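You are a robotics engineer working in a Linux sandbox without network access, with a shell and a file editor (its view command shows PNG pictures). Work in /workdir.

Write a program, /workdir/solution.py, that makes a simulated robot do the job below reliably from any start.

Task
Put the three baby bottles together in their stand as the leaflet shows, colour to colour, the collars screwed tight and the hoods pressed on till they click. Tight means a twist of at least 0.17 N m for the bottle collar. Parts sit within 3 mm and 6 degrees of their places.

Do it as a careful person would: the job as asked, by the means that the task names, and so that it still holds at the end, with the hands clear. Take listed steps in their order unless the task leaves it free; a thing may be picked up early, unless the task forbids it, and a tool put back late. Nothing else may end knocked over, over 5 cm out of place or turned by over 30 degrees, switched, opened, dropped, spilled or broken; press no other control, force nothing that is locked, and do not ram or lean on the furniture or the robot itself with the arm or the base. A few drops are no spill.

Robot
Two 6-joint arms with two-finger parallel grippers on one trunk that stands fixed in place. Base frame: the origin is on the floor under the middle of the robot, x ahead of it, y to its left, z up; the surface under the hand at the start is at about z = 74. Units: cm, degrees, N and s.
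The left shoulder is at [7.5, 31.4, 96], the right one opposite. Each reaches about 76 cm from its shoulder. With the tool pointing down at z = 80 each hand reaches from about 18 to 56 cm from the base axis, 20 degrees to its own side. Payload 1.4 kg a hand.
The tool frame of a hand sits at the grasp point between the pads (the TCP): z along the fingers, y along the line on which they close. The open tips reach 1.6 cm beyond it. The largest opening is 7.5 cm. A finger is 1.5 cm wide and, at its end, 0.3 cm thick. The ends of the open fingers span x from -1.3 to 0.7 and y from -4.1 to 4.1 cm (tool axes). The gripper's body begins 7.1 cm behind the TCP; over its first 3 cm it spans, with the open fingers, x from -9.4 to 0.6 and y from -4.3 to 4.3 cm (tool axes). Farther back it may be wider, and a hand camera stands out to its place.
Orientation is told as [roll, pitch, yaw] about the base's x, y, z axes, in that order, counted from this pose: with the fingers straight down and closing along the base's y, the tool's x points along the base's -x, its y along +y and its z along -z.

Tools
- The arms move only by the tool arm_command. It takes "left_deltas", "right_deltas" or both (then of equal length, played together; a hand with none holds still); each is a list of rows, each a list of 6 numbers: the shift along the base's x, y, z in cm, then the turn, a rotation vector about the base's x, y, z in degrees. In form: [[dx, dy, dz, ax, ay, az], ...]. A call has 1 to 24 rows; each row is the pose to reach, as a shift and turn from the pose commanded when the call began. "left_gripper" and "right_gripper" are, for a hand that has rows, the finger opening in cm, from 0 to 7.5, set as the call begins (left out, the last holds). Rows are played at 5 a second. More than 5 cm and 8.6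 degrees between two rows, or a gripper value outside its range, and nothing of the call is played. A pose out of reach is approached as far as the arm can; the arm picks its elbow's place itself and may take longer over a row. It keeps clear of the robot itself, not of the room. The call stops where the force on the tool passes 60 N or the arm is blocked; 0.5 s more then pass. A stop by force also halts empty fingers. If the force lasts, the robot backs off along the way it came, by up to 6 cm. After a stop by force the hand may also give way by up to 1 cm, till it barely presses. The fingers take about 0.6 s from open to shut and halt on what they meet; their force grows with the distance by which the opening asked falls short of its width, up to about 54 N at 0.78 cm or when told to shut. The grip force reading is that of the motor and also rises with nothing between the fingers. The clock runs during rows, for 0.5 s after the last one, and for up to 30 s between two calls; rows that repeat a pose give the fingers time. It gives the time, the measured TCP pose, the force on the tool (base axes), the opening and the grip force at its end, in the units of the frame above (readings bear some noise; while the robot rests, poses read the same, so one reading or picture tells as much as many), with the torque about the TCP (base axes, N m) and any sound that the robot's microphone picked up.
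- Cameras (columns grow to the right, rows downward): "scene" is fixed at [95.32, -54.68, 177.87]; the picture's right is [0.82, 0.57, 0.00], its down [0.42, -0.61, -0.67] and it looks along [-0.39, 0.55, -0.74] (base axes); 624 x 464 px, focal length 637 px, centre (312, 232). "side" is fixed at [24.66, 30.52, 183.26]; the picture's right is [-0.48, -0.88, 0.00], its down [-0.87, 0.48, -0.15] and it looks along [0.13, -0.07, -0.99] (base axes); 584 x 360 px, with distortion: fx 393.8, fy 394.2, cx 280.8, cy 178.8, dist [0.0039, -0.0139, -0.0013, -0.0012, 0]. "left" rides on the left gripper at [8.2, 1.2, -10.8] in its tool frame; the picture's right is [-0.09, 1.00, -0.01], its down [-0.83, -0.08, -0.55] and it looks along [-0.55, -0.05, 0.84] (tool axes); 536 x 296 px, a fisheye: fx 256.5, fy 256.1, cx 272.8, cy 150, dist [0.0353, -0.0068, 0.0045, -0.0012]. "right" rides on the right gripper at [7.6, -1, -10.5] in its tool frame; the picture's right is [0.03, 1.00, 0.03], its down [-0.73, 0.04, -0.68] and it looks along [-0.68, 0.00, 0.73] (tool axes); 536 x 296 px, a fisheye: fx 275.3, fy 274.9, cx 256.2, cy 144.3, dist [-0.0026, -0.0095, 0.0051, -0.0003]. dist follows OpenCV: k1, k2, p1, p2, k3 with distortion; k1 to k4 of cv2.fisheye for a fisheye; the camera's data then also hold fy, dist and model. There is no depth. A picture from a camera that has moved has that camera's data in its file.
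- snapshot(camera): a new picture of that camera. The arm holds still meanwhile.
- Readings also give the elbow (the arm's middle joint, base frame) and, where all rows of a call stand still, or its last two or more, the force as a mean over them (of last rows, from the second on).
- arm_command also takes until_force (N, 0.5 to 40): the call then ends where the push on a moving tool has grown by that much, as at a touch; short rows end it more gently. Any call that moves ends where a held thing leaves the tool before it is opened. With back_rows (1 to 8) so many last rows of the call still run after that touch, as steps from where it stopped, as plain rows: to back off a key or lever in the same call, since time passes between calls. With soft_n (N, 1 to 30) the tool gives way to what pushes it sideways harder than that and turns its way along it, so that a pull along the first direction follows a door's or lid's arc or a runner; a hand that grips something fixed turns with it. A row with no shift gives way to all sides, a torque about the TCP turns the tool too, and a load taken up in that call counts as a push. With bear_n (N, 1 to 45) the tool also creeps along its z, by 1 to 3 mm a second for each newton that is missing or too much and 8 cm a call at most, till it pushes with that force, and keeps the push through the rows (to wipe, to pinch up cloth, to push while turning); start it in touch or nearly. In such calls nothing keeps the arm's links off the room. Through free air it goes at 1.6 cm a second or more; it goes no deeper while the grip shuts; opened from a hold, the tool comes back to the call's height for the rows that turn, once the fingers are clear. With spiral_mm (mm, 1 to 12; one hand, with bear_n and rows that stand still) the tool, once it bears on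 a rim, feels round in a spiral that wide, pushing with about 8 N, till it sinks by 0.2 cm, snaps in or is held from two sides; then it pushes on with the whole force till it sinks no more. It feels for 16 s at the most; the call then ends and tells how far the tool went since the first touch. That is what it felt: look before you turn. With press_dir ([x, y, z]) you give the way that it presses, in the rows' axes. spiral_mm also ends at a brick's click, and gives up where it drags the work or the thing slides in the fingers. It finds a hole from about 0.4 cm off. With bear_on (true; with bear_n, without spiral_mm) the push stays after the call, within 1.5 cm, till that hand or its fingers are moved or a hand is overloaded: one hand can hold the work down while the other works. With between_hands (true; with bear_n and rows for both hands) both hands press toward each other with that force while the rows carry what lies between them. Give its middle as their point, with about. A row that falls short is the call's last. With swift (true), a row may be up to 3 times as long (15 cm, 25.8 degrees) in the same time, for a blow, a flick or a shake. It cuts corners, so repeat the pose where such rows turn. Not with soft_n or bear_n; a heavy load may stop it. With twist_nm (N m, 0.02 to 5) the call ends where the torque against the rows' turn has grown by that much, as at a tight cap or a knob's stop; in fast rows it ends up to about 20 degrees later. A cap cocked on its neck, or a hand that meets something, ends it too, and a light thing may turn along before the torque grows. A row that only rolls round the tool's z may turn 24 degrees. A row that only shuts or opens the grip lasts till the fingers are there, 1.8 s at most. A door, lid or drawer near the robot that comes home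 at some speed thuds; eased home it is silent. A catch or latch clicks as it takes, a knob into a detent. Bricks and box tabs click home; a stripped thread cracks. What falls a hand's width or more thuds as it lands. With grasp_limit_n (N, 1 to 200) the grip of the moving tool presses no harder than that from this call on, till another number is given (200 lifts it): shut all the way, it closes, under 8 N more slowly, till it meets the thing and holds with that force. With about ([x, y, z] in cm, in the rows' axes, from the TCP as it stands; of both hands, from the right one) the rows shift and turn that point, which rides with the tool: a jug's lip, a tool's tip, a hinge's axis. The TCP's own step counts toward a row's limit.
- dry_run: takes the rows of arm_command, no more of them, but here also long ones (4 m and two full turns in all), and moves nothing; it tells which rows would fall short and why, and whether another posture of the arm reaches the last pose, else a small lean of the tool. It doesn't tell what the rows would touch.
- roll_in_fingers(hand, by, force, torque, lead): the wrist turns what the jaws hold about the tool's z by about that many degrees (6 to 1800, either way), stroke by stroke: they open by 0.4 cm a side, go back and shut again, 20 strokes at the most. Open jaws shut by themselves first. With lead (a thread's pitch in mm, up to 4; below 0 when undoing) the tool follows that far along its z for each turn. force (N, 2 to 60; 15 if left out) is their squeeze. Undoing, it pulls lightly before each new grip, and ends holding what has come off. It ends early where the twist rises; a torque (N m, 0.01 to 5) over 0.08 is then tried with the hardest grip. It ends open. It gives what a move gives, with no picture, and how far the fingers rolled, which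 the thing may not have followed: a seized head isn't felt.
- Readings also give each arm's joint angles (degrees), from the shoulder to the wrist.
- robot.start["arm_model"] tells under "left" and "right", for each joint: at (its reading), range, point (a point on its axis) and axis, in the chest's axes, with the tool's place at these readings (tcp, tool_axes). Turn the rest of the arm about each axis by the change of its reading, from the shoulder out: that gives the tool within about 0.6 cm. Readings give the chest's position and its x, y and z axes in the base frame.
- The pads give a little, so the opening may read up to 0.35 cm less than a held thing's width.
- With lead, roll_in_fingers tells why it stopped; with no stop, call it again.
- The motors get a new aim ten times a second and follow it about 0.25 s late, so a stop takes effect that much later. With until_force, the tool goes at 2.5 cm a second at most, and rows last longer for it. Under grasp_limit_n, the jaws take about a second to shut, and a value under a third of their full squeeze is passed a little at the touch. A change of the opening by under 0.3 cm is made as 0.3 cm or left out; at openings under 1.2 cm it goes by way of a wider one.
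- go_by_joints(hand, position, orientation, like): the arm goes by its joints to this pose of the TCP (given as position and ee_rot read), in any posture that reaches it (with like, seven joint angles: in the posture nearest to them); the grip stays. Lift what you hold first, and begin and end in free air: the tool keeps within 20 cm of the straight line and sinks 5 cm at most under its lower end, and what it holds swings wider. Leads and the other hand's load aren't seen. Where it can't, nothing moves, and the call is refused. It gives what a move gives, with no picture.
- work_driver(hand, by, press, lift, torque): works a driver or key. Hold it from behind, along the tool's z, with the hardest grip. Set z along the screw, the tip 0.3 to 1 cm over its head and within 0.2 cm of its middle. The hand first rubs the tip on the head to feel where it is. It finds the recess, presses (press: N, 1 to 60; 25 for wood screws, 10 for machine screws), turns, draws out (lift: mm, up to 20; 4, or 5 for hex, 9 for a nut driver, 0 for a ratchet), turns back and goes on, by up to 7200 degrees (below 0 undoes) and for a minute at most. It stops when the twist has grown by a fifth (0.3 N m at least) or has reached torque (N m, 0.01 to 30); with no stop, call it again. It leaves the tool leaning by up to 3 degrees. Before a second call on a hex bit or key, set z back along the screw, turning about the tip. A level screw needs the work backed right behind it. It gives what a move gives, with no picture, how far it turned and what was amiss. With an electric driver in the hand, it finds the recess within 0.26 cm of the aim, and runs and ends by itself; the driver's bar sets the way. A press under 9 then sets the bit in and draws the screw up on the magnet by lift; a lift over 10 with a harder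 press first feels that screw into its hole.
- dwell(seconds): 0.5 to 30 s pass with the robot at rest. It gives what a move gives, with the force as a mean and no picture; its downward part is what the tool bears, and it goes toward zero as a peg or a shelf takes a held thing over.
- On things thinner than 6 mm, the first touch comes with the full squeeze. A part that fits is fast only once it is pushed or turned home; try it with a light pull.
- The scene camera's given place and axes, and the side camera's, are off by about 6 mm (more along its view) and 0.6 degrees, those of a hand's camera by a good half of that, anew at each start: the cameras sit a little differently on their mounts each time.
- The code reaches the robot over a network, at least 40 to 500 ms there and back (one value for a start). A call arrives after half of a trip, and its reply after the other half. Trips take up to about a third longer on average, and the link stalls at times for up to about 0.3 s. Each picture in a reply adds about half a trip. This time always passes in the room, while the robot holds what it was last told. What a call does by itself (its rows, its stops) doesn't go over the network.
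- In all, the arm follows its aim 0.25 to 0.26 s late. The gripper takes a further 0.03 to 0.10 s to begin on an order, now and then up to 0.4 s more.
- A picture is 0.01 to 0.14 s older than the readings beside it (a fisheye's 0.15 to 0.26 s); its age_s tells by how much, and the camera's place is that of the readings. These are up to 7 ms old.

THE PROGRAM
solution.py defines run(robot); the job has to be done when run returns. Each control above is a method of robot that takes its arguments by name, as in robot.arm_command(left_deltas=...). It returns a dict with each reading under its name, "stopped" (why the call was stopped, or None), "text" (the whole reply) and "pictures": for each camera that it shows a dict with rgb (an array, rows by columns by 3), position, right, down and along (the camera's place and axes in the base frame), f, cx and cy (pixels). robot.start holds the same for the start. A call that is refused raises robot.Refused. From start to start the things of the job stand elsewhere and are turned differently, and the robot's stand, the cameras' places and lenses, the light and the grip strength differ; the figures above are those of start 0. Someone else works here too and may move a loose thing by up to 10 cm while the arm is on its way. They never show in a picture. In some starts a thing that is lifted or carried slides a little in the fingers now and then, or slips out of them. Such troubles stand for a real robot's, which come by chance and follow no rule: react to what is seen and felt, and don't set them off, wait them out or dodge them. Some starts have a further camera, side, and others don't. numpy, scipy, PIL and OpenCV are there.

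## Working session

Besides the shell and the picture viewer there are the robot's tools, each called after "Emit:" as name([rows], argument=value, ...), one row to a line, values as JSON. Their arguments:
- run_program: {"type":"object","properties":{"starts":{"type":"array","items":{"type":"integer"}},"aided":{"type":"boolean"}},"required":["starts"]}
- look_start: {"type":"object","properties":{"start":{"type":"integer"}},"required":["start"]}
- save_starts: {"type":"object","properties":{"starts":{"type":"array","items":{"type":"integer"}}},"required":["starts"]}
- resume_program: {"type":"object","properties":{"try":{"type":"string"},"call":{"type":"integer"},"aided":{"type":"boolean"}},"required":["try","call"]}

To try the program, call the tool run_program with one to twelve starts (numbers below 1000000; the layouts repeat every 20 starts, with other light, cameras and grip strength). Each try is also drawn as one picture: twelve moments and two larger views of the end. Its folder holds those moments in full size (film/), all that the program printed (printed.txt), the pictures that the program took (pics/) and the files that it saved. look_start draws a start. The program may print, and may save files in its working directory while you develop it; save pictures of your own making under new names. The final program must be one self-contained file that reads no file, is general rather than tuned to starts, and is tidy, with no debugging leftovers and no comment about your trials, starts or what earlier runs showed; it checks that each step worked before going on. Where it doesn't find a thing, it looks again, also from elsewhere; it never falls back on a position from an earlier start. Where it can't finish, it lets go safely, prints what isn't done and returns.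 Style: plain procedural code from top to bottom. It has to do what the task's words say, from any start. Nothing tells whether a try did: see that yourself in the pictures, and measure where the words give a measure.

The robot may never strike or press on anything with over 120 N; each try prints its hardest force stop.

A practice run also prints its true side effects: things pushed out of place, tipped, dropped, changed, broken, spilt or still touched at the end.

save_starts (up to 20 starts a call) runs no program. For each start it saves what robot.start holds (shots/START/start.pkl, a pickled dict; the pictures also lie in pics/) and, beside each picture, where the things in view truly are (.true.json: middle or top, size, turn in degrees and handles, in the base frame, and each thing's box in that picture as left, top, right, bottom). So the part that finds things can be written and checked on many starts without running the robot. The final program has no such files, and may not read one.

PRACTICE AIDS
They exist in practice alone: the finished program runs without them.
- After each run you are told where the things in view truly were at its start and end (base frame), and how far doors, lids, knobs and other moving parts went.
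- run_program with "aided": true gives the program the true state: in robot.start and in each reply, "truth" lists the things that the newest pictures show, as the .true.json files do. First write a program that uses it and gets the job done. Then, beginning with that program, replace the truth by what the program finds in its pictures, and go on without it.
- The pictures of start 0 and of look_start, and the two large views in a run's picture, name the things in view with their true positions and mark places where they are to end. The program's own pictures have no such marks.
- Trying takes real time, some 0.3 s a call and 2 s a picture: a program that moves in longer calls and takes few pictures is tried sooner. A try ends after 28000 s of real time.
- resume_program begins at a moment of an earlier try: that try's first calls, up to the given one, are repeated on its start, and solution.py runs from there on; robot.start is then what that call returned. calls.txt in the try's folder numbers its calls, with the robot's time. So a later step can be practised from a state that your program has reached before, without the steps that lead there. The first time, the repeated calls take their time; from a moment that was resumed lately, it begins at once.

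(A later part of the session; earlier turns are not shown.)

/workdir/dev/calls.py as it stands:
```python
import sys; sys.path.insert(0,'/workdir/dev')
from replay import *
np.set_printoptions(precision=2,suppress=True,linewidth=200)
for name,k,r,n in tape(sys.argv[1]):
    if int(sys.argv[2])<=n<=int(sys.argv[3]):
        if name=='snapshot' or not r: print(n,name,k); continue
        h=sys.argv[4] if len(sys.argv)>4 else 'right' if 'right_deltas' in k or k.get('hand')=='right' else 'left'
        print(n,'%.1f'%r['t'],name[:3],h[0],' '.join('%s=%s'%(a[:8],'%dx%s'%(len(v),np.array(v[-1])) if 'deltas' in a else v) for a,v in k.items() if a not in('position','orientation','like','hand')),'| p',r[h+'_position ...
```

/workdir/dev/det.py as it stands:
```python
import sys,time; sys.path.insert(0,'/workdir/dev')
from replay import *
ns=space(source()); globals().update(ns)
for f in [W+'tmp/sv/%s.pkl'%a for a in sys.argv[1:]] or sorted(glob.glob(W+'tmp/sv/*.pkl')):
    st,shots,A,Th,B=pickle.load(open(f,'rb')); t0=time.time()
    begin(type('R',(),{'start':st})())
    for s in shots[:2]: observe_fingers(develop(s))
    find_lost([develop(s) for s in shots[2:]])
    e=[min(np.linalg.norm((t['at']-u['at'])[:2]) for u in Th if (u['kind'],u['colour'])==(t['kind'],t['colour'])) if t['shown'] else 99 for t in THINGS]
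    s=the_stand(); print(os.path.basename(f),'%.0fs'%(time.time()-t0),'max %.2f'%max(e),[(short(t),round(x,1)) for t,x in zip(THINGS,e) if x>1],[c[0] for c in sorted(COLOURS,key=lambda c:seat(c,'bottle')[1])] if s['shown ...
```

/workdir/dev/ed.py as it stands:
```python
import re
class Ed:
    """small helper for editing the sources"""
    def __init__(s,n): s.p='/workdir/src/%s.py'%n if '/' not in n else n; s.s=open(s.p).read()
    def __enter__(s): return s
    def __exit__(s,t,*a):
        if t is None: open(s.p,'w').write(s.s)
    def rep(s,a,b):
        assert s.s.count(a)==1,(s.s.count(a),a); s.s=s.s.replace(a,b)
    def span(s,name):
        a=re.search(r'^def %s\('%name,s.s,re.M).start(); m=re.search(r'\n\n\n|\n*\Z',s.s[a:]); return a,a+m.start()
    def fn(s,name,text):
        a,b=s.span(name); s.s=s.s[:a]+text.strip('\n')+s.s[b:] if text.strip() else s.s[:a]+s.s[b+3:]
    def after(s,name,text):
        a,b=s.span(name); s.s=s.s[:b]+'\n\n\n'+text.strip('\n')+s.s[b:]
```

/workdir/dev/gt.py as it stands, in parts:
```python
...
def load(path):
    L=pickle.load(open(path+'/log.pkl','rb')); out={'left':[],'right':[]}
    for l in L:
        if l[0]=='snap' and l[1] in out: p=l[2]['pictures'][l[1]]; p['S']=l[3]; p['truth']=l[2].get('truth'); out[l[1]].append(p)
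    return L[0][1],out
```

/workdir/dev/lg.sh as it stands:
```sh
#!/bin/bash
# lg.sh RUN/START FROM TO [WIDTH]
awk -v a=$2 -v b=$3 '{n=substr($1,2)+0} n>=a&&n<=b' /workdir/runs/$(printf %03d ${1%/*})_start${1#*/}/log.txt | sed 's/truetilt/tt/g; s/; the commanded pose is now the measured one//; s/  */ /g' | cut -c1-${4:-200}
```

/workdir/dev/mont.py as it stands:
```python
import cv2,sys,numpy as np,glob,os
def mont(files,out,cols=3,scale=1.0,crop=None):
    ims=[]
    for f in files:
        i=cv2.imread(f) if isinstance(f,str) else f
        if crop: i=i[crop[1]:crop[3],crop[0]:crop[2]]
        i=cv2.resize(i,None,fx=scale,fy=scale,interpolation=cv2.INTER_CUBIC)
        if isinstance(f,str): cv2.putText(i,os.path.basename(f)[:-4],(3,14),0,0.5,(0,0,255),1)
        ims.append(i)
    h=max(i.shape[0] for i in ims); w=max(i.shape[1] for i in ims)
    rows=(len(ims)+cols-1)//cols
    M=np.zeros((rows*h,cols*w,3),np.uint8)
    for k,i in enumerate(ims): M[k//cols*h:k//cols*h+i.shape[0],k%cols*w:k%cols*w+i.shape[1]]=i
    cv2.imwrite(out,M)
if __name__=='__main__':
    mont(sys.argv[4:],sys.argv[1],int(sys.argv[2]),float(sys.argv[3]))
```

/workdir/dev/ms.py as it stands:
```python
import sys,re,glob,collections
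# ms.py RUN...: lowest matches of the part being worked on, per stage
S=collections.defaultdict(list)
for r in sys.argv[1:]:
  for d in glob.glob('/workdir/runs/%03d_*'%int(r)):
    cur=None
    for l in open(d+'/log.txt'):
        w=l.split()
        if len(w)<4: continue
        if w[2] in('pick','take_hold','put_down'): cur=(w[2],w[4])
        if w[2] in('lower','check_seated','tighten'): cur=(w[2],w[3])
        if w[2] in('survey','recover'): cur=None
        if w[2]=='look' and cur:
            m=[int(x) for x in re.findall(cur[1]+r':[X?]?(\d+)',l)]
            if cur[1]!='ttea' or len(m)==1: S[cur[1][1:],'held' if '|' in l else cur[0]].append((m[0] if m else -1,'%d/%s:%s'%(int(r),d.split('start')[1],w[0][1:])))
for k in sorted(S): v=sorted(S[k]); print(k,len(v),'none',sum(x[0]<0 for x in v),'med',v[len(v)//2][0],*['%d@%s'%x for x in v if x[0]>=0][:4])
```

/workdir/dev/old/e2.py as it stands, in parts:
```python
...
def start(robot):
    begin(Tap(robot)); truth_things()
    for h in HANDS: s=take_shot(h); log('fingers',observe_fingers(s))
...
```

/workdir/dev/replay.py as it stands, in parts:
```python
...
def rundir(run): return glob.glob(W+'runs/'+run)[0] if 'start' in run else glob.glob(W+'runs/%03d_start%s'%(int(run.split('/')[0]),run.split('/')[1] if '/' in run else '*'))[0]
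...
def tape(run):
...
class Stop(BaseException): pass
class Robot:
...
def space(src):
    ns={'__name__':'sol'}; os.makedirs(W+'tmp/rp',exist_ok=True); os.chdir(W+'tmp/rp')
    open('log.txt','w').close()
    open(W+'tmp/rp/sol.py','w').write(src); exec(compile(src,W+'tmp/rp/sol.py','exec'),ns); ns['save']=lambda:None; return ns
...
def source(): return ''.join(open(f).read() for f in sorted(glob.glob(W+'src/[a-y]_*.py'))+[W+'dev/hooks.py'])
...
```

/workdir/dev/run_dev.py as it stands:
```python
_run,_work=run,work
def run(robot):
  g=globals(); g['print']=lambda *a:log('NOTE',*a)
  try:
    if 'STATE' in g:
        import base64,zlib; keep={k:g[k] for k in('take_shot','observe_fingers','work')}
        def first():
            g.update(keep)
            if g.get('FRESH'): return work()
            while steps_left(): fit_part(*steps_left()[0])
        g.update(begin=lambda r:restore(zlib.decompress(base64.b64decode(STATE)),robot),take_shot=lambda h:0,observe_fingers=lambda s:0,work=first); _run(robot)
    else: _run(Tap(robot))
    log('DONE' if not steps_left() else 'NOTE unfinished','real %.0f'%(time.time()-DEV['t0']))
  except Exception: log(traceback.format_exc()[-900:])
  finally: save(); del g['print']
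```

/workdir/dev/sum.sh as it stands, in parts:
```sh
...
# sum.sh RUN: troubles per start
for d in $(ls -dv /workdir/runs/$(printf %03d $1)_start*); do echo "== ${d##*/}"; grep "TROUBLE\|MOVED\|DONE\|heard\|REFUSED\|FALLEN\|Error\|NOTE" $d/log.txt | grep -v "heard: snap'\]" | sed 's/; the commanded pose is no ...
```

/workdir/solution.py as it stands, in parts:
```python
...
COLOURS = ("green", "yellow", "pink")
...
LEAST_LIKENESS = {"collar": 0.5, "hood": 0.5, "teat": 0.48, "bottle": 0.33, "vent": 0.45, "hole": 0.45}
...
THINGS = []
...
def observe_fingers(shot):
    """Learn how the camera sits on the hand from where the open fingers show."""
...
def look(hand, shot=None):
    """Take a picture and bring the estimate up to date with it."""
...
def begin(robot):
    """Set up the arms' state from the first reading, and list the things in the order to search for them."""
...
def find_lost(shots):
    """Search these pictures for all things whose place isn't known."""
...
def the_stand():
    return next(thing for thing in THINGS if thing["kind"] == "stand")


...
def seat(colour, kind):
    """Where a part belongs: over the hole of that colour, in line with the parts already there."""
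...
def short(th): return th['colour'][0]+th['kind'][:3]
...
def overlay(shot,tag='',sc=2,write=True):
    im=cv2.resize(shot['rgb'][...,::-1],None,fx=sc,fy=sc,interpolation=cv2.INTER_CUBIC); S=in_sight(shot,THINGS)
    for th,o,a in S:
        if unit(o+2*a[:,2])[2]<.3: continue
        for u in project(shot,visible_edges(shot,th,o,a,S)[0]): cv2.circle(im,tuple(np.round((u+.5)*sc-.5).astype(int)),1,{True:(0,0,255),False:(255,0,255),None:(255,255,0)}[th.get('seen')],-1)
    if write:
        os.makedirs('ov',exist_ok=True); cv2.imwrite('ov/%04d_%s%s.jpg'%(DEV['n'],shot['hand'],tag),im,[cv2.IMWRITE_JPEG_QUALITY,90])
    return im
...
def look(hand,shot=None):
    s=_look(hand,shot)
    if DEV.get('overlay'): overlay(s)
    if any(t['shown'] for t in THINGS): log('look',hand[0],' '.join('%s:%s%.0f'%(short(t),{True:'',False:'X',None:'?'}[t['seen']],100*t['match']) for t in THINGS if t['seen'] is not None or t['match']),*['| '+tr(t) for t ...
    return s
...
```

Emit:
run_program(starts=[12,13,15,16,17,18,19,28,22,26], aided=true)

```text
start 12: the program ran to its end; ended at 1164 s after 886 calls; force stops 0; side effects: green vent broken; yellow vent broken; pink vent broken; picture: runs/028_start12/film.png
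truly, at the start (base frame, cm): bottle stand middle [47.5, 20.5, 75.0], turned -131.0 degrees; vented baby bottle middle [25.8, 42.2, 79.4], turned -91.0 degrees; vent tube middle [44.3, 45.3, 79.7], turned -128.0 degrees; latex teat middle [52.1, 1.3, 75.2], turned -83.0 degrees; vented baby bottle middle [27.3, 51.5, 79.4], turned -84.0 degrees; vent tube middle [51.6, 56.1, 79.7], turned -3.0 degrees; latex teat middle [31.4, -8.2, 75.2], turned -98.0 degrees; vented baby bottle middle [31.6, 65.5, 79.4], turned -52.0 degrees; vent tube middle [47.9, 50.7, 79.7], turned -86.0 degrees; latex teat middle [29.8, -19.7, 75.2], turned -55.0 degrees; bottle collar middle [42.5, -23.2, 74.3], turned -76.0 degrees; bottle hood middle [58.2, -8.0, 75.7], turned -54.0 degrees; bottle collar middle [38.3, -11.7, 74.3], turned -109.0 degrees; bottle hood middle [33.1, 6.0, 75.7], turned -88.0 degrees; bottle collar middle [39.0, -0.7, 74.3], turned -53.0 degrees; bottle hood middle [45.1, -10.4, 75.7], turned -96.0 degrees
truly, at the end (base frame, cm): bottle stand middle [47.5, 20.6, 75.0], turned -131.0 degrees; vented baby bottle middle [53.0, 27.0, 80.2], turned -159.0 degrees; vent tube middle [53.1, 27.1, 82.7], turned -155.0 degrees; latex teat middle [47.7, 20.6, 88.4], turned -80.0 degrees; vented baby bottle middle [47.5, 20.4, 80.2], turned -100.0 degrees; vent tube middle [47.6, 20.6, 82.7], turned -43.0 degrees; latex teat middle [53.0, 27.2, 88.4], turned -48.0 degrees; vented baby bottle middle [42.0, 14.0, 80.2], turned -148.0 degrees; vent tube middle [42.0, 14.2, 82.7], turned -141.0 degrees; latex teat middle [48.6, 9.3, 74.4], turned 77.0 degrees; bottle collar middle [42.5, -23.2, 74.3], turned -76.0 degrees; bottle hood middle [58.2, -8.0, 75.7],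 turned -54.0 degrees; bottle collar middle [38.3, -11.7, 74.3], turned -109.0 degrees; bottle hood middle [33.1, 6.0, 75.7], turned -88.0 degrees; bottle collar middle [39.0, -0.7, 74.3], turned -53.0 degrees; bottle hood middle [45.1, -10.4, 75.7], turned -96.0 degrees

start 13: the program ran to its end; ended at 1181 s after 919 calls; force stops 0; side effects: none; picture: runs/028_start13/film.png
truly, at the start (base frame, cm): bottle stand middle [47.6, 21.5, 74.9], turned -78.0 degrees; vented baby bottle middle [31.5, 35.0, 79.3], turned -111.0 degrees; vent tube middle [48.4, 48.0, 79.6], turned -8.0 degrees; latex teat middle [44.0, -1.5, 75.1], turned -91.0 degrees; vented baby bottle middle [34.6, 57.5, 79.3], turned -86.0 degrees; vent tube middle [51.1, 60.8, 79.6], turned 50.0 degrees; latex teat middle [31.8, -7.9, 75.1], turned -74.0 degrees; vented baby bottle middle [36.6, 46.9, 79.3], turned -48.0 degrees; vent tube middle [49.7, 54.4, 79.6], turned -66.0 degrees; latex teat middle [58.0, -1.8, 75.1], turned -89.0 degrees; bottle collar middle [41.3, -11.4, 74.2], turned -90.0 degrees; bottle hood middle [32.6, -19.9, 75.6], turned -97.0 degrees; bottle collar middle [36.2, 7.5, 74.2], turned -108.0 degrees; bottle hood middle [38.3, -0.9, 75.6], turned -68.0 degrees; bottle collar middle [40.3, -22.3, 74.2], turned -39.0 degrees; bottle hood middle [59.5, -17.5, 75.6], turned -103.0 degrees
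truly, at the end (base frame, cm): bottle stand middle [47.5, 21.4, 74.9], turned -78.0 degrees; vented baby bottle middle [45.6, 29.7, 80.1], turned -38.0 degrees; vent tube middle [45.7, 29.7, 82.6], turned 50.0 degrees; latex teat middle [47.3, 21.5, 88.3], turned -23.0 degrees; vented baby bottle middle [47.4, 21.5, 80.1], turned -91.0 degrees; vent tube middle [47.4, 21.5, 82.6], turned 60.0 degrees; latex teat middle [45.7, 29.7, 88.3], turned 62.0 degrees; vented baby bottle middle [49.2, 13.2, 80.1], turned -63.0 degrees; vent tube middle [49.1, 13.2, 82.6], turned -81.0 degrees; latex teat middle [49.1, 13.1, 88.3], turned -50.0 degrees; bottle collar middle [45.6, 29.7, 85.8], turned -161.0 degrees; bottle hood middle [45.6, 29.7, 88.5], turned -31.0 degrees; bottle collar middle [47.4, 21.5, 85.8], turned 177.0 degrees; bottle hood middle [47.4, 21.5, 88.5], turned -36.0 degrees; bottle collar middle [49.2, 13.2, 85.8], turned -167.0 degrees; bottle hood middle [49.2, 13.2, 88.5], turned -54.0 degrees

start 15: the program ran to its end; ended at 977 s after 790 calls; force stops 0; side effects: none; picture: runs/028_start15/film.png
truly, at the start (base frame, cm): bottle stand middle [47.8, 18.1, 75.6], turned -86.0 degrees; vented baby bottle middle [28.0, 56.2, 80.0], turned -110.0 degrees; vent tube middle [43.3, 46.1, 80.4], turned 122.0 degrees; latex teat middle [33.2, -5.3, 75.8], turned -99.0 degrees; vented baby bottle middle [27.5, 35.2, 80.0], turned -106.0 degrees; vent tube middle [46.2, 51.9, 80.4], turned -175.0 degrees; latex teat middle [53.4, -13.7, 75.8], turned -67.0 degrees; vented baby bottle middle [30.3, 47.5, 80.0], turned -29.0 degrees; vent tube middle [49.1, 57.7, 80.4], turned 127.0 degrees; latex teat middle [32.2, -15.4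, 75.8], turned -132.0 degrees; bottle collar middle [41.2, -10.8, 75.0], turned -65.0 degrees; bottle hood middle [51.1, -20.8, 76.4], turned -87.0 degrees; bottle collar middle [39.8, -24.0, 75.0], turned -71.0 degrees; bottle hood middle [55.9, -4.9, 76.4], turned -70.0 degrees; bottle collar middle [31.5, 8.7, 75.0], turned -119.0 degrees; bottle hood middle [32.1, 0.2, 76.4], turned -88.0 degrees
truly, at the end (base frame, cm): bottle stand middle [47.7, 18.2, 75.6], turned -86.0 degrees; vented baby bottle middle [47.0, 26.7, 80.8], turned -162.0 degrees; vent tube middle [47.0, 26.7, 83.4], turned 98.0 degrees; latex teat middle [47.0, 26.7, 89.0], turned -37.0 degrees; vented baby bottle middle [47.7, 18.2, 80.8], turned -92.0 degrees; vent tube middle [47.8, 18.2, 83.4], turned -161.0 degrees; latex teat middle [48.4, 9.7, 89.0], turned 36.0 degrees; vented baby bottle middle [48.3, 9.8, 80.8], turned -46.0 degrees; vent tube middle [48.4, 9.8, 83.4], turned 130.0 degrees; latex teat middle [47.8, 18.3, 89.0], turned -27.0 degrees; bottle collar middle [47.0, 26.7, 86.6], turned 151.0 degrees; bottle hood middle [47.0, 26.7, 89.3], turned 0.0 degrees; bottle collar middle [47.7, 18.2, 86.6], turned -116.0 degrees; bottle hood middle [47.7, 18.2, 89.3], turned -35.0 degrees; bottle collar middle [48.3, 9.8, 86.6], turned 148.0 degrees; bottle hood middle [48.3, 9.8, 89.3], turned -65.0 degrees

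start 16: the program ran to its end; ended at 1257 s after 890 calls; force stops 0; side effects: none; picture: runs/028_start16/film.png
truly, at the start (base frame, cm): bottle stand middle [46.4, 23.0, 76.1], turned -109.0 degrees; vented baby bottle middle [24.4, 55.3, 80.5], turned -80.0 degrees; vent tube middle [49.0, 50.4, 80.9], turned -130.0 degrees; latex teat middle [30.4, 5.6, 76.3], turned -89.0 degrees; vented baby bottle middle [25.5, 64.6, 80.5], turned -105.0 degrees; vent tube middle [48.4, 56.9, 80.9], turned -45.0 degrees; latex teat middle [29.1, 0.5, 76.3], turned -96.0 degrees; vented baby bottle middle [25.7, 39.1, 80.5], turned -40.0 degrees; vent tube middle [47.9, 63.3, 80.9], turned 147.0 degrees; latex teat middle [30.0, -7.7, 76.3], turned -90.0 degrees; bottle collar middle [41.5, -6.5, 75.5], turned -81.0 degrees; bottle hood middle [52.4, 6.2, 76.9], turned -80.0 degrees; bottle collar middle [37.5, 0.0, 75.5], turned -126.0 degrees; bottle hood middle [55.4, -15.0, 76.9], turned -110.0 degrees; bottle collar middle [46.2, -14.4, 75.5], turned -87.0 degrees; bottle hood middle [56.4, -3.2, 76.9], turned -42.0 degrees
truly, at the end (base frame, cm): bottle stand middle [46.3, 23.0, 76.1], turned -109.0 degrees; vented baby bottle middle [49.0, 31.0, 81.3], turned -166.0 degrees; vent tube middle [49.1, 31.0, 83.9], turned 171.0 degrees; latex teat middle [49.1, 31.0, 89.5], turned -37.0 degrees; vented baby bottle middle [46.2, 23.1, 81.3], turned 171.0 degrees; vent tube middle [46.2, 23.2, 83.9], turned -101.0 degrees; latex teat middle [46.2, 23.1, 89.5], turned -72.0 degrees; vented baby bottle middle [43.5, 15.0, 81.3], turned -117.0 degrees; vent tube middle [43.5, 15.0, 83.9], turned 85.0 degrees; latex teat middle [43.5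, 15.1, 89.5], turned -64.0 degrees; bottle collar middle [49.0, 31.0, 87.1], turned 113.0 degrees; bottle hood middle [49.0, 31.0, 89.8], turned -67.0 degrees; bottle collar middle [46.2, 23.1, 87.1], turned 74.0 degrees; bottle hood middle [46.2, 23.1, 89.8], turned -51.0 degrees; bottle collar middle [43.5, 15.0, 87.1], turned 119.0 degrees; bottle hood middle [43.5, 15.0, 89.8], turned -32.0 degrees

start 17: the program ran to its end; ended at 1267 s after 801 calls; force stops 0; side effects: none; picture: runs/028_start17/film.png
truly, at the start (base frame, cm): bottle stand middle [43.9, 12.5, 74.9], turned -116.0 degrees; vented baby bottle middle [31.1, 33.5, 79.3], turned -102.0 degrees; vent tube middle [65.4, 49.6, 79.6], turned 106.0 degrees; latex teat middle [29.7, 4.6, 75.1], turned -115.0 degrees; vented baby bottle middle [35.6, 46.3, 79.3], turned -81.0 degrees; vent tube middle [59.9, 37.8, 79.6], turned 163.0 degrees; latex teat middle [28.1, -10.7, 75.1], turned -67.0 degrees; vented baby bottle middle [51.5, 53.9, 79.3], turned -83.0 degrees; vent tube middle [62.6, 43.7, 79.6], turned -103.0 degrees; latex teat middle [26.7, -22.9, 75.1], turned -107.0 degrees; bottle collar middle [37.3, -14.1, 74.2], turned -67.0 degrees; bottle hood middle [55.0, -19.4, 75.6], turned -58.0 degrees; bottle collar middle [33.5, -22.3, 74.2], turned -98.0 degrees; bottle hood middle [47.1, -15.7, 75.6], turned -101.0 degrees; bottle collar middle [38.4, -7.7, 74.2], turned -103.0 degrees; bottle hood middle [51.2, -7.3, 75.6], turned -104.0 degrees
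truly, at the end (base frame, cm): bottle stand middle [43.9, 12.5, 74.9], turned -116.0 degrees; vented baby bottle middle [31.1, 33.5, 79.3], turned -102.0 degrees; vent tube middle [65.4, 49.6, 79.6], turned 106.0 degrees; latex teat middle [29.7, 4.6, 75.1], turned -115.0 degrees; vented baby bottle middle [35.6, 46.3, 79.3], turned -81.0 degrees; vent tube middle [59.9, 37.8, 79.6], turned 163.0 degrees; latex teat middle [28.1, -10.7, 75.1], turned -67.0 degrees; vented baby bottle middle [51.5, 53.9, 79.3], turned -83.0 degrees; vent tube middle [62.6, 43.7, 79.6], turned -103.0 degrees; latex teat middle [26.7, -22.9, 75.1], turned -107.0 degrees; bottle collar middle [37.3, -14.1, 74.2], turned -67.0 degrees; bottle hood middle [55.0, -19.4, 75.6], turned -58.0 degrees; bottle collar middle [33.5, -22.3, 74.2], turned -98.0 degrees; bottle hood middle [47.1, -15.7, 75.6], turned -101.0 degrees; bottle collar middle [38.4, -7.7, 74.2], turned -103.0 degrees; bottle hood middle [51.2, -7.3, 75.6], turned -104.0 degrees

start 18: the program ran to its end; ended at 867 s after 606 calls; force stops 0; side effects: none; picture: runs/028_start18/film.png
truly, at the start (base frame, cm): bottle stand middle [43.2, 26.5, 76.6], turned -81.0 degrees; vented baby bottle middle [30.4, 53.9, 81.0], turned -102.0 degrees; vent tube middle [60.7, 44.3, 81.3], turned 3.0 degrees; latex teat middle [31.0, 15.6, 76.8], turned -96.0 degrees; vented baby bottle middle [44.5, 55.1, 81.0], turned -118.0 degrees; vent tube middle [60.2, 50.8, 81.3], turned -161.0 degrees; latex teat middle [27.6, -3.2, 76.8], turned -91.0 degrees; vented baby bottle middle [26.5, 40.6, 81.0], turned -72.0 degrees; vent tube middle [61.2, 37.9, 81.3], turned 170.0 degrees; latex teat middle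 [35.4, -13.3, 76.8], turned -62.0 degrees; bottle collar middle [45.5, -14.9, 75.9], turned -79.0 degrees; bottle hood middle [52.7, 8.4, 77.3], turned -51.0 degrees; bottle collar middle [42.6, -9.0, 75.9], turned -60.0 degrees; bottle hood middle [65.8, 6.7, 77.3], turned -110.0 degrees; bottle collar middle [40.1, 4.8, 75.9], turned -60.0 degrees; bottle hood middle [51.6, -15.8, 77.3], turned -103.0 degrees
truly, at the end (base frame, cm): bottle stand middle [43.0, 26.6, 76.6], turned -81.0 degrees; vented baby bottle middle [43.3, 34.0, 82.4], turned -156.0 degrees; vent tube middle [44.2, 33.3, 84.7], turned -21.0 degrees; latex teat middle [46.2, 32.1, 89.9], turned -84.0 degrees; vented baby bottle middle [43.1, 26.6, 81.8], turned -141.0 degrees; vent tube middle [43.0, 26.7, 84.3], turned 173.0 degrees; latex teat middle [43.0, 26.6, 90.0], turned -51.0 degrees; vented baby bottle middle [44.3, 18.1, 81.8], turned -133.0 degrees; vent tube middle [44.3, 18.2, 84.3], turned 145.0 degrees; latex teat middle [44.3, 18.2, 90.0], turned -35.0 degrees; bottle collar middle [45.3, 32.7, 87.7], turned 139.0 degrees; bottle hood middle [52.7, 8.4, 77.3], turned -51.0 degrees; bottle collar middle [42.6, -9.0, 75.9], turned -60.0 degrees; bottle hood middle [65.8, 6.7, 77.3], turned -110.0 degrees; bottle collar middle [40.1, 4.8, 75.9], turned -60.0 degrees; bottle hood middle [51.6, -15.8, 77.3], turned -103.0 degrees

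start 19: the program ran to its end; ended at 1195 s after 801 calls; force stops 0; side effects: none; picture: runs/028_start19/film.png
truly, at the start (base frame, cm): bottle stand middle [47.2, 18.6, 75.1], turned -90.0 degrees; vented baby bottle middle [35.1, 41.9, 79.5], turned -118.0 degrees; vent tube middle [57.9, 47.1, 79.9], turned -105.0 degrees; latex teat middle [37.8, 10.7, 75.3], turned -95.0 degrees; vented baby bottle middle [41.7, 56.9, 79.5], turned -113.0 degrees; vent tube middle [56.2, 60.0, 79.9], turned -75.0 degrees; latex teat middle [30.9, -5.4, 75.3], turned -124.0 degrees; vented baby bottle middle [27.6, 58.9, 79.5], turned -58.0 degrees; vent tube middle [57.1, 53.5, 79.9], turned -11.0 degrees; latex teat middle [30.2, -17.1, 75.3], turned -86.0 degrees; bottle collar middle [39.9, -10.5, 74.5], turned -96.0 degrees; bottle hood middle [55.6, 9.0, 75.9], turned -107.0 degrees; bottle collar middle [37.6, -20.2, 74.5], turned -89.0 degrees; bottle hood middle [43.5, -4.4, 75.9], turned -110.0 degrees; bottle collar middle [33.4, 5.8, 74.5], turned -93.0 degrees; bottle hood middle [56.9, -6.3, 75.9], turned -110.0 degrees
truly, at the end (base frame, cm): bottle stand middle [47.2, 18.6, 75.1], turned -90.0 degrees; vented baby bottle middle [35.1, 41.9, 79.5], turned -118.0 degrees; vent tube middle [57.9, 47.1, 79.9], turned -105.0 degrees; latex teat middle [37.8, 10.7, 75.3], turned -95.0 degrees; vented baby bottle middle [41.7, 56.9, 79.5], turned -113.0 degrees; vent tube middle [56.2, 60.0, 79.9], turned -75.0 degrees; latex teat middle [30.9, -5.4, 75.3], turned -124.0 degrees; vented baby bottle middle [27.6, 58.9, 79.5], turned -58.0 degrees; vent tube middle [57.1, 53.5, 79.9], turned -11.0 degrees; latex teat middle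 [30.2, -17.1, 75.3], turned -86.0 degrees; bottle collar middle [39.9, -10.5, 74.5], turned -96.0 degrees; bottle hood middle [55.6, 9.0, 75.9], turned -107.0 degrees; bottle collar middle [37.6, -20.2, 74.5], turned -89.0 degrees; bottle hood middle [43.5, -4.4, 75.9], turned -110.0 degrees; bottle collar middle [33.4, 5.8, 74.5], turned -93.0 degrees; bottle hood middle [56.9, -6.3, 75.9], turned -110.0 degrees

start 28: the program ran to its end; ended at 1671 s after 1163 calls; force stops 0; side effects: none; picture: runs/028_start28/film.png
truly, at the start (base frame, cm): bottle stand middle [49.2, 22.7, 76.0], turned -93.0 degrees; vented baby bottle middle [37.0, 54.8, 80.4], turned -82.0 degrees; vent tube middle [53.0, 63.0, 80.8], turned 160.0 degrees; latex teat middle [28.9, 1.2, 76.2], turned -82.0 degrees; vented baby bottle middle [24.4, 33.6, 80.4], turned -94.0 degrees; vent tube middle [59.6, 51.8, 80.8], turned 74.0 degrees; latex teat middle [35.3, -4.4, 76.2], turned -62.0 degrees; vented baby bottle middle [30.3, 51.7, 80.4], turned -86.0 degrees; vent tube middle [56.3, 57.4, 80.8], turned 11.0 degrees; latex teat middle [34.4, -18.4, 76.2], turned -83.0 degrees; bottle collar middle [41.7, -5.9, 75.4], turned -95.0 degrees; bottle hood middle [39.5, 0.7, 76.7], turned -100.0 degrees; bottle collar middle [31.0, 9.2, 75.4], turned -125.0 degrees; bottle hood middle [62.7, -18.0, 76.7], turned -119.0 degrees; bottle collar middle [40.2, -16.7, 75.4], turned -95.0 degrees; bottle hood middle [49.8, -9.4, 76.7], turned -77.0 degrees
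truly, at the end (base frame, cm): bottle stand middle [49.1, 22.8, 76.0], turned -93.0 degrees; vented baby bottle middle [49.5, 31.2, 81.2], turned -142.0 degrees; vent tube middle [49.4, 31.2, 83.8], turned 98.0 degrees; latex teat middle [49.4, 31.2, 89.4], turned -58.0 degrees; vented baby bottle middle [49.0, 22.7, 81.2], turned 161.0 degrees; vent tube middle [49.1, 22.7, 83.8], turned -9.0 degrees; latex teat middle [49.1, 22.7, 89.4], turned -26.0 degrees; vented baby bottle middle [48.6, 14.3, 81.2], turned -148.0 degrees; vent tube middle [48.7, 14.3, 83.8], turned -2.0 degrees; latex teat middle [48.7, 14.3, 89.4], turned -1.0 degrees; bottle collar middle [49.5, 31.2, 87.0], turned 105.0 degrees; bottle hood middle [49.5, 31.2, 89.7], turned -56.0 degrees; bottle collar middle [49.0, 22.7, 87.0], turned 19.0 degrees; bottle hood middle [49.0, 22.7, 89.7], turned -61.0 degrees; bottle collar middle [48.6, 14.3, 87.0], turned 149.0 degrees; bottle hood middle [48.6, 14.3, 89.7], turned -40.0 degrees

start 22: the program ran to its end; ended at 1119 s after 801 calls; force stops 0; side effects: none; picture: runs/028_start22/film.png
truly, at the start (base frame, cm): bottle stand middle [44.4, 17.1, 75.0], turned -93.0 degrees; vented baby bottle middle [43.1, 51.1, 79.4], turned -141.0 degrees; vent tube middle [60.4, 44.5, 79.7], turned 140.0 degrees; latex teat middle [32.7, -5.5, 75.2], turned -101.0 degrees; vented baby bottle middle [46.5, 42.1, 79.4], turned -100.0 degrees; vent tube middle [57.9, 57.2, 79.7], turned -99.0 degrees; latex teat middle [36.3, -11.9, 75.2], turned -92.0 degrees; vented baby bottle middle [31.9, 29.2, 79.4], turned -94.0 degrees; vent tube middle [59.1, 50.9, 79.7], turned 144.0 degrees; latex teat middle [30.4, -18.3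, 75.2], turned -74.0 degrees; bottle collar middle [44.8, -8.7, 74.3], turned -76.0 degrees; bottle hood middle [56.5, -5.1, 75.7], turned -107.0 degrees; bottle collar middle [45.8, -1.6, 74.3], turned -121.0 degrees; bottle hood middle [52.3, -21.5, 75.7], turned -86.0 degrees; bottle collar middle [41.2, -24.6, 74.3], turned -55.0 degrees; bottle hood middle [57.2, 7.0, 75.7], turned -92.0 degrees
truly, at the end (base frame, cm): bottle stand middle [44.4, 17.1, 75.0], turned -93.0 degrees; vented baby bottle middle [43.1, 51.1, 79.4], turned -141.0 degrees; vent tube middle [60.4, 44.5, 79.7], turned 140.0 degrees; latex teat middle [32.7, -5.5, 75.2], turned -101.0 degrees; vented baby bottle middle [46.5, 42.1, 79.4], turned -100.0 degrees; vent tube middle [57.9, 57.2, 79.7], turned -99.0 degrees; latex teat middle [36.3, -11.9, 75.2], turned -92.0 degrees; vented baby bottle middle [31.9, 29.2, 79.4], turned -94.0 degrees; vent tube middle [59.1, 50.9, 79.7], turned 144.0 degrees; latex teat middle [30.4, -18.3, 75.2], turned -74.0 degrees; bottle collar middle [44.8, -8.7, 74.3], turned -76.0 degrees; bottle hood middle [56.5, -5.1, 75.7], turned -107.0 degrees; bottle collar middle [45.8, -1.6, 74.3], turned -121.0 degrees; bottle hood middle [52.3, -21.5, 75.7], turned -86.0 degrees; bottle collar middle [41.2, -24.6, 74.3], turned -55.0 degrees; bottle hood middle [57.2, 7.0, 75.7], turned -92.0 degrees

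start 26: the program ran to its end; ended at 958 s after 709 calls; force stops 0; side effects: none; picture: runs/028_start26/film.png
truly, at the start (base frame, cm): bottle stand middle [47.7, 21.3, 75.2], turned -129.0 degrees; vented baby bottle middle [31.7, 62.1, 79.6], turned -59.0 degrees; vent tube middle [53.9, 52.7, 79.9], turned -24.0 degrees; latex teat middle [56.6, -2.6, 75.4], turned -65.0 degrees; vented baby bottle middle [35.3, 30.9, 79.6], turned -72.0 degrees; vent tube middle [46.6, 41.9, 79.9], turned -157.0 degrees; latex teat middle [31.4, 0.1, 75.4], turned -81.0 degrees; vented baby bottle middle [30.0, 48.9, 79.6], turned -81.0 degrees; vent tube middle [50.3, 47.3, 79.9], turned -79.0 degrees; latex teat middle [49.3, -3.4, 75.4], turned -116.0 degrees; bottle collar middle [42.6, -8.8, 74.5], turned -79.0 degrees; bottle hood middle [51.1, -18.5, 75.9], turned -123.0 degrees; bottle collar middle [38.7, -0.4, 74.5], turned -88.0 degrees; bottle hood middle [34.5, -6.8, 75.9], turned -108.0 degrees; bottle collar middle [42.1, -21.0, 74.5], turned -44.0 degrees; bottle hood middle [33.9, -17.8, 75.9], turned -82.0 degrees
truly, at the end (base frame, cm): bottle stand middle [47.7, 21.3, 75.2], turned -129.0 degrees; vented baby bottle middle [52.9, 27.9, 80.4], turned -80.0 degrees; vent tube middle [52.8, 27.8, 82.9], turned -28.0 degrees; latex teat middle [42.4, 14.6, 88.6], turned -76.0 degrees; vented baby bottle middle [47.6, 21.4, 80.4], turned -59.0 degrees; vent tube middle [47.5, 21.5, 82.9], turned -174.0 degrees; latex teat middle [52.8, 27.9, 88.6], turned -11.0 degrees; vented baby bottle middle [42.3, 14.6, 80.4], turned -159.0 degrees; vent tube middle [42.3, 14.7, 82.9], turned -124.0 degrees; latex teat middle [47.6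, 21.5, 88.6], turned -82.0 degrees; bottle collar middle [52.9, 27.9, 86.1], turned 151.0 degrees; bottle hood middle [51.1, -18.5, 75.9], turned -123.0 degrees; bottle collar middle [34.8, 26.2, 74.5], turned -113.0 degrees; bottle hood middle [34.5, -6.8, 75.9], turned -108.0 degrees; bottle collar middle [42.1, -21.0, 74.5], turned -44.0 degrees; bottle hood middle [33.9, -17.8, 75.9], turned -82.0 degrees
```

```bash
cd /workdir
sed -i 's/grep -v "heard: snap/grep -v "Trying again\\|Not done\\|heard: snap/; s/MOVED\\|/SLID\\|/' dev/sum.sh; bash dev/sum.sh 28 150 7
```

```text
== 028_start12
[129 170]       !! arm_command ['heard: crack']
[149 190]       !! arm_command ['heard: crack']
[157 202]   SLID False 0.64->0.64 [0. 0. 0.] 0.0 yven at [46.25 20.22 14.52] tilt 0.9 err [-1.29 -0.39  0.22] tt 0 inhand [0.43 0.   1.9 ] 24.2
[157 202]   TROUBLE the yellow vent has slipped out yven at [46.29 20.28 13.3 ] tilt 0.0 err [-1.31 -0.32 -1.  ] tt 0
[167 213]    SLID True 0.00->0.81 [ 0.09  0.03 -0.37] -4.7 yven at [46.13 20.22 13.29] tilt 4.3 err [-1.   -0.31  0.3 ] tt 0 inhand [0.21 0.03 1.64] 5
[186 232]       !! arm_command ['heard: crack']
[202 250]   SLID True 0.54->0.55 [ 0.01 -0.02 -0.12] -11.1 pven at [40.71 13.71 13.67] tilt 11.1 err [-0.67 -0.69  0.44] tt 1 inhand [ 0.23 -0.03  1.8
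== 028_start13
[244 296]   SLID True 0.16->0.96 [ 0.19 -0.    0.3 ] -1.5 ttea at [43.02 -1.42  3.8 ] tilt 0.8 err [-0.8  -0.01  0.1 ] tt 1 inhand [0.36 0.01 2.57] 8.
[270 324]   SLID True 0.50->0.96 [ 0.2   0.02 -0.08] 1.7 ttea at [56.85 -1.72  3.49] tilt 2.5 err [-0.77 -0.06 -0.01] tt 1 inhand [0.81 0.01 2.21] 31.
[420 518]   TROUBLE the green bottle does not go down gbot at [45.53 29.63  3.26] tilt 1.2 err [-0.7  -0.17 -0.04] tt 1 inhand [ 4.01 -0.06 12.14] 19.
[682 875]   TROUBLE the pink bottle does not sit in its place pbot at [48.64 13.02  0.78] tilt 0.0 err [-0.56 -0.08 -0.02] tt 0
[760 971]   TROUBLE the green hood is not where it was ghoo at [ 32.06 -20.01   0.  ] tilt 0.1 err [1.16 5.39 0.02] tt 0
[901 1160]   SLID True 0.85->0.91 [ 0.03 -0.01  0.09] 2.9 phoo at [48.3  13.18 18.38] tilt 3.4 err [-0.58 -0.2  -0.  ] tt 0 inhand [ 0.32 -0.01  3.1 ]
[919 1181] DONE real 1696
== 028_start15
[253 287]    SLID True 0.58->0.56 [0.   0.01 0.12] 3.9 ttea at [ 33.02 -15.54  -0.28] tilt 6.5 err [ 0.93 -0.13 -0.29] tt 0 inhand [-0.13 -0.    2.17]
[299 342]   SLID True 0.69->0.85 [ 0.11 -0.03 -0.12] 0.6 ttea at [48.98  9.98 16.6 ] tilt 1.2 err [0.69 0.32 0.4 ] tt 1 inhand [ 0.51 -0.    2.18] 15.
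[708 892]   SLID True 0.53->0.96 [ 0.09  0.   -0.28] -0.4 ghoo at [47.12 26.73 18.01] tilt 0.9 err [0.55 0.24 0.03] tt 1 inhand [ 0.39 -0.02  2.83] 10
[790 977] DONE real 1424
== 028_start16
[246 356]   SLID True 0.72->0.78 [ 0.08  0.02 -0.14] -0.7 yven at [47.85 57.07 19.25] tilt 0.6 err [-0.42  0.19  0.05] tt 1 inhand [0.75 0.01 1.96] 24
[270 386]   SLID True 0.73->0.79 [ 0.1   0.01 -0.14] -0.6 pven at [47.27 63.42 19.49] tilt 0.7 err [-0.39  0.14 -0.01] tt 1 inhand [0.6  0.01 1.76] 28
[301 425]   SLID True 0.87->0.95 [ 0.04 -0.01  0.02] 2.7 ttea at [49.   31.41 16.53] tilt 3.0 err [-0.    0.33 -0.07] tt 0 inhand [0.   0.   2.13] 12.
[322 451]   SLID True 0.74->0.82 [ 0.18  0.02 -0.11] 5.4 ttea at [46.11 23.76 16.52] tilt 5.2 err [-0.03  0.21 -0.09] tt 0 inhand [0.18 0.03 2.26] 15.
[890 1257] DONE real 1779
== 028_start17
[801 1267] NOTE unfinished real 1257
== 028_start18
[175 245]   SLID True 0.74->0.81 [-0.03  0.01 -0.11] 3.1 yven at [42.59 27.01 22.49] tilt 3.6 err [-0.63  0.45  0.19] tt 0 inhand [0.78 0.03 1.91] 41.
[226 304]   SLID True 0.71->0.91 [ 0.13  0.03 -0.08] 1.1 ttea at [41.49 35.2  16.44] tilt 1.5 err [-0.06  0.29 -0.06] tt 0 inhand [0.05 0.02 2.26] 12.
[253 341]   SLID True 0.16->0.68 [-0.07 -0.    0.43] 0.1 ttea at [43.1  27.18 15.68] tilt 0.5 err [ 0.21  0.37 -0.12] tt 1 inhand [-0.06  0.01  2.55] 
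[385 529]  SLID False 0.84->0.84 [0. 0. 0.] 0.0 gcol at [41.67 35.   15.52] tilt 1.2 err [0.09 0.38 0.07] tt 1 inhand [0.71 0.03 1.93] 30.1
[385 529]  TROUBLE the green collar has slipped out
[395 545]    TROUBLE the jaws did not shut on the green bottle gbot at [42.05 35.14  0.91] tilt 0.9 err [-0.14  0.56 -0.09] tt 8
[437 609]   TROUBLE the green bottle is not where it was gbot at [41.96 35.28  0.74] tilt 0.8 err [-1.12  1.2  -0.46] tt 20
== 028_start19
[801 1195] NOTE unfinished real 1149
== 028_start22
[801 1119] NOTE unfinished real 1115
== 028_start26
[123 188]   TROUBLE the pink bottle does not go down pbot at [42.58 14.52  2.06] tilt 0.5 err [ 0.29 -0.23 -0.04] tt 0 inhand [1.14 0.09 8.54] 10.4
[136 200]   TROUBLE the pink bottle does not go down pbot at [42.49 14.46  2.09] tilt 0.1 err [ 0.2  -0.24 -0.11] tt 0 inhand [1.18 0.05 8.53] 10.7
[172 239]   SLID True 0.75->0.79 [ 0.07  0.01 -0.13] -1.6 gven at [54.04 52.37 19.11] tilt 1.2 err [ 0.21 -0.41  0.01] tt 0 inhand [0.83 0.   1.84] 28
[292 383]   SLID True 0.55->0.75 [ 0.2   0.   -0.15] 4.6 ttea at [47.75 20.93 15.84] tilt 5.6 err [ 0.23 -0.21  0.13] tt 1 inhand [ 0.78 -0.01  2.08] 
[300 391]   SLID True 0.56->0.72 [ 0.01 -0.01  0.04] 2.7 ttea at [48.02 21.   14.57] tilt 2.3 err [ 0.3  -0.31  0.06] tt 3 inhand [ 0.81 -0.02  2.13] 
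[330 438]   TROUBLE the tan teat is not where it was ttea at [30.92  4.05  0.  ] tilt 0.0 err [-1.08 -6.95  0.  ] tt 0
[558 778]   SLID True 0.58->0.74 [ 0.16 -0.01 -0.17] 0.4 ycol at [47.84 21.05 13.87] tilt 0.8 err [ 0.03 -0.24  0.12] tt 1 inhand [0.47 0.   1.87] 10.
== 028_start28
[110 188]    TROUBLE the left arm fell short of a pose ybot at [24.05 33.45 -0.  ] tilt 0.1 err [-0.34 -0.16 -0.  ] tt 0
[155 256]    TROUBLE the left arm fell short of a pose ybot at [23.99 33.45 -0.  ] tilt 0.1 err [-0.41 -0.16 -0.  ] tt 0
[200 325]    TROUBLE the left arm fell short of a pose ybot at [23.97 33.43 -0.  ] tilt 0.1 err [-0.42 -0.17 -0.  ] tt 0
[245 394]    TROUBLE the left arm fell short of a pose ybot at [23.96 33.43 -0.  ] tilt 0.1 err [-0.42 -0.17 -0.  ] tt 0
[479 690]   SLID True 0.58->0.84 [ 0.31  0.   -0.24] 2.8 ttea at [48.11 22.47 15.76] tilt 4.1 err [-0.25 -0.45 -0.14] tt 1 inhand [0.06 0.01 2.37] 13.
[795 1157]   TROUBLE the yellow bottle does not go down ybot at [48.94 22.14  2.21] tilt 0.5 err [-0.3  -0.44  0.01] tt 0 inhand [ 0.59 -0.02 12.6 ] 3
[796 1157] SLID True 0.82->0.88 [-0.06  0.01 -0.11] -5.4 ycol at [48.84 22.19 13.2 ] tilt 3.1 err [-0.41 -0.39  0.14] tt 0 inhand [-0.03  0.01  1.64] 
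```

```bash
cd /workdir && python3 dev/calls.py 28/12 129 129 | cut -c1-250; for s in 12 13 15 16 18 26 28; do echo -n "$s: "; for k in bot ven tea col hoo; do grep -m1 -- "-> .$k .* w " runs/028_start$s/log.txt | sed "s/.* w /$k /" | tr '\n' ' '; done; echo; done; for s in 17 19 22; do grep -m1 NOTE runs/028_start$s/log.txt; done; grep "TROUBLE\|SLID" runs/028_start26/log.txt | tail -n +8 | cut -c1-150 | head -8;  grep "TROUBLE\|SLID" runs/028_start12/log.txt | tail -n +5 | cut -c1-150 | head -8; grep "TROUBLE" runs/028_start28/log.txt | tail -n +6 | cut -c1-150; bash dev/lg.sh 28/28 105 110 250 | grep -v "look\|NOTE"
```

```text
129 172.6 arm l left_del=8x[ 0.06 -0.18  0.37 -0.08 -0.22 -0.05] grasp_li=25 left_gri=0.0 | p [43.82, 45.67, 85.87] F [0.8, 1.0, 0.0] M [-0.02, 0.0, 0.01] w 1.36 g 23.4 crack 
12: bot 4.88 g 22.4 ven 1.36 g 23.4 tea 2.38 g 2.8 
13: bot 4.88 g 24.5 ven 1.59 g 20.8 tea 2.07 g 5.0 col 4.44 g 54.7 hoo 4.25 g 9.9 
15: bot 4.90 g 24.1 ven 1.60 g 23.6 tea 2.40 g 3.0 col 4.37 g 49.9 hoo 4.17 g 13.2 
16: bot 4.86 g 21.5 ven 1.66 g 22.1 tea 2.06 g 5.4 col 4.48 g 55.9 hoo 4.30 g 9.3 
18: bot 4.98 g 22.3 ven 1.60 g 22.1 tea 2.07 g 3.2 col 4.33 g 51.9 
26: bot 4.84 g 22.7 ven 1.62 g 23.5 tea 2.35 g 6.2 col 4.49 g 60.0 
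28: bot 4.84 g 21.9 ven 1.58 g 21.7 tea 2.16 g 10.5 col 4.40 g 58.7 hoo 4.28 g 10.3 
[116 187] NOTE Trying again: the green bottle and the yellow vent cannot be found.
[116 184] NOTE Trying again: the green hood cannot be found.
[116 175] NOTE Trying again: the yellow vent cannot be found.
[575 798]  TROUBLE the yellow collar does not go over the neck
[597 822]  TROUBLE the yellow collar does not go over the neck
[616 845]  TROUBLE the yellow collar does not go over the neck
[644 876]  TROUBLE the yellow collar does not go over the neck
[666 901]  TROUBLE the yellow collar does not go over the neck
[682 921]  TROUBLE the yellow collar does not go over the neck
[702 944]  TROUBLE the yellow collar does not go over the neck
[214 263]   SLID True 0.59->0.89 [ 0.25 -0.02 -0.26] -0.4 ttea at [30.01 -8.38  4.23] tilt 0.5 err [-1.4  -0.17  0.13] truetilt 0 inhand [0.3  0.01 2.
[251 299]   SLID True 0.60->0.91 [ 0.27  0.06 -0.22] 0.0 ttea at [50.54  1.01  3.87] tilt 2.4 err [-1.39 -0.42  0.07] truetilt 1 inhand [0.51 0.02 2.4
[283 332]   SLID True 0.75->0.86 [ 0.17 -0.   -0.18] 2.3 ttea at [40.62 13.98 16.07] tilt 3.3 err [-1.49 -0.18  0.16] truetilt 1 inhand [0.67 0.02 1.7
[305 350]   TROUBLE the tan teat does not sit in its place ttea at [40.67 13.75 13.47] tilt 0.0 err [-7.03 -6.85  0.27] truetilt 0
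[314 359]    SLID False 0.39->0.39 [0. 0. 0.] 0.0 ttea at [40.65 13.76 13.39] tilt 0.1 err [-7.05 -6.84  0.19] truetilt 0 inhand [0.15 0.   2.45] 10.1
[314 359]    TROUBLE the tan teat is not in the jaws ttea at [0.15 0.   2.45] tilt 169.9 err [-48.78  -9.3   -0.52] truetilt 111
[963 1396]   TROUBLE the pink bottle does not sit in its place pbot at [48.17 13.78  0.78] tilt 0.0 err [-0.53 -0.62 -0.02] truetilt 0
[105 181] -> gbot at [49.08 30.81 0.78] tilt 0.0 err [-0.42 -0.39 -0.02] tt 0
[105 181] fit_part bottle yellow real 282 cpu 39
[105 181] pick left ybot 0.19 0.10 
[107 184] take_hold left ybot 0.19 0.10 
[108 184] !! arm_command ["left hand out of reach, approached as far as the arm can: row 3 (row 3: the arm would meet the robot's body; short by 0.4 cm and 0.0 degrees)"]
[110 188] TROUBLE the left arm fell short of a pose ybot at [24.05 33.45 -0. ] tilt 0.1 err [-0.34 -0.16 -0. ] tt 0
```

```bash
cd /workdir && cat > dev/survey_data.py <<'EOF'
"""cache the first survey of aided runs: tmp/sv/S.pkl = (start, shots, None, true things, None)"""
import sys; sys.path.insert(0,'/workdir/dev')
from replay import *
for run in sys.argv[1:]:
    d=rundir(run); T=tape(run); ns=space(open(d+'/solution.py').read()); shots=[]; dv=ns['develop']
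    def develop(s): shots.append(dict(s)); return dv(s)
    def stop(*a): raise Stop()
    ns['develop']=develop; ns['review']=stop; R=Robot(T,10**9)
    try: ns['run'](R)
    except Stop: pass
    Th=[]
    for t in R.start['truth']:
        k=ns['KIND'].get(t['name'])
        if k: Th.append(dict(kind=k,colour='tan' if k in('teat','stand') else ns['COLOURS'][sum(x['kind']==k for x in Th)],at=np.r_[t['centre'][:2],10.05*(k=='vent')]))
    pickle.dump((R.start,shots,None,Th,None),open(W+'tmp/sv/%s.pkl'%run.split('/')[1],'wb'))
EOF
mkdir -p tmp/sv_old; mv tmp/sv/*.pkl tmp/sv_old; python3 dev/survey_data.py 28/{12,13,15,16,17,18,19,22,26,28}
cat > dev/det.py <<'EOF'
import sys,time; sys.path.insert(0,'/workdir/dev')
from replay import *
ns=space(source()); globals().update(ns); rv=ns['review']; un=ns['unclaimed']
for a in sys.argv[1:]:
    st,shots,A,Th,B=pickle.load(open(W+'tmp/sv/%s.pkl'%a,'rb')); V=[]; U=[]
    ns['review']=lambda s:(V.append(rv(s)),V[-1])[1]
    def unclaimed(s,k,c):
        r=un(s,k,c); w=(r[0]-LEAST_LIKENESS[k])**2; sup=(np.linalg.norm(r[1][:,None]-r[1],axis=2)<3)@w+w
        ok=np.array([any(t['kind']==k and t['colour']==c and np.linalg.norm(t['at']-p)<6 for t in Th) for p in r[1]],bool); U.append((sup[ok].max(initial=0),sup[~ok].max(initial=0))); return r
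    ns['unclaimed']=unclaimed
    begin(type('R',(),{'start':st})())
    for s in shots[:2]: observe_fingers(develop(s))
    shots=[develop(s) for s in shots[2:]]; find_lost(shots)
    e=[min(np.linalg.norm((t['at']-u['at'])[:2]) for u in Th if (u['kind'],u['colour'])==(t['kind'],t['colour'])) for t in THINGS]
    print(a,'max %.1f'%max(e),*['%s e%.1f v%d s%.2f/%.2f;'%(short(t),x,v,*u) for t,x,v,u in zip(THINGS,e,V[-1],U) if x>2 or v<3 or (t['kind']!='stand' and u[0]<max(.3,2*u[1]))],''.join(c[0] for c in sorted(COLOURS,key=lambda c:seat(c,'bottle')[1])) if the_stand()['shown'] else '')
if len(sys.argv)==2: mont([overlay(look(s['hand'],s),sc=1,write=False) for s in shots[:9]],W+'tmp/m.jpg',3)
EOF
(python3 dev/det.py 12 13 15 16 17 > tmp/o1 2>&1 & python3 dev/det.py 18 19 22 26 28 > tmp/o2 2>&1; wait; cat tmp/o1 tmp/o2)
```

```text
12 max 1.6 ybot e1.1 v6 s0.23/0.01; pyg
13 max 1.0 pyg
15 max 0.3 pyg
16 max 70.3 pbot e0.4 v7 s0.21/0.00; gven e70.3 v0 s0.05/0.02; yven e0.4 v8 s0.62/0.43; pyg
17 max 45.7 ghoo e0.3 v9 s0.27/0.00; ttea e0.4 v6 s0.23/0.00; ttea e0.4 v5 s0.20/0.00; gbot e45.7 v0 s0.08/0.00; ybot e0.5 v11 s0.18/0.00; pbot e0.4 v11 s0.27/0.00; yven e31.0 v-7 s0.09/0.39; pven e0.5 v4 s0.23/0.03; pyg
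18 max 0.5 pbot e0.4 v6 s0.30/0.00; gven e0.5 v10 s0.28/0.01; pven e0.4 v8 s0.28/0.03; pyg
19 max 56.3 ghoo e56.3 v0 s0.10/0.00; gven e0.7 v7 s0.35/0.33; pyg
22 max 51.0 ttea e0.4 v5 s0.25/0.00; gbot e0.3 v9 s0.22/0.00; ybot e0.4 v8 s0.25/0.00; yven e51.0 v-4 s0.76/1.10; pven e0.6 v7 s0.52/0.29; pyg
26 max 0.4 yven e0.3 v6 s0.67/0.58; pven e0.2 v8 s0.23/0.15; pyg
28 max 41.5 ybot e41.5 v0 s0.13/0.00; pyg
```

```bash
cd /workdir && python3 - <<'EOF'
import sys; sys.path.insert(0,'/workdir/dev')
from replay import *
ns=space(source()); globals().update(ns); ims=[]
for a,ks in (('17',(3,6,14)),('19',(13,)),('16',(3,)),('28',(4,))):
    st,shots,A,Th,B=pickle.load(open(W+'tmp/sv/%s.pkl'%a,'rb'))
    ims+=[shots[2+k]['rgb'][:230,:,::-1].copy() for k in ks]
mont(ims,W+'tmp/m.jpg',3,1)
EOF
```

```text
(no output)
```

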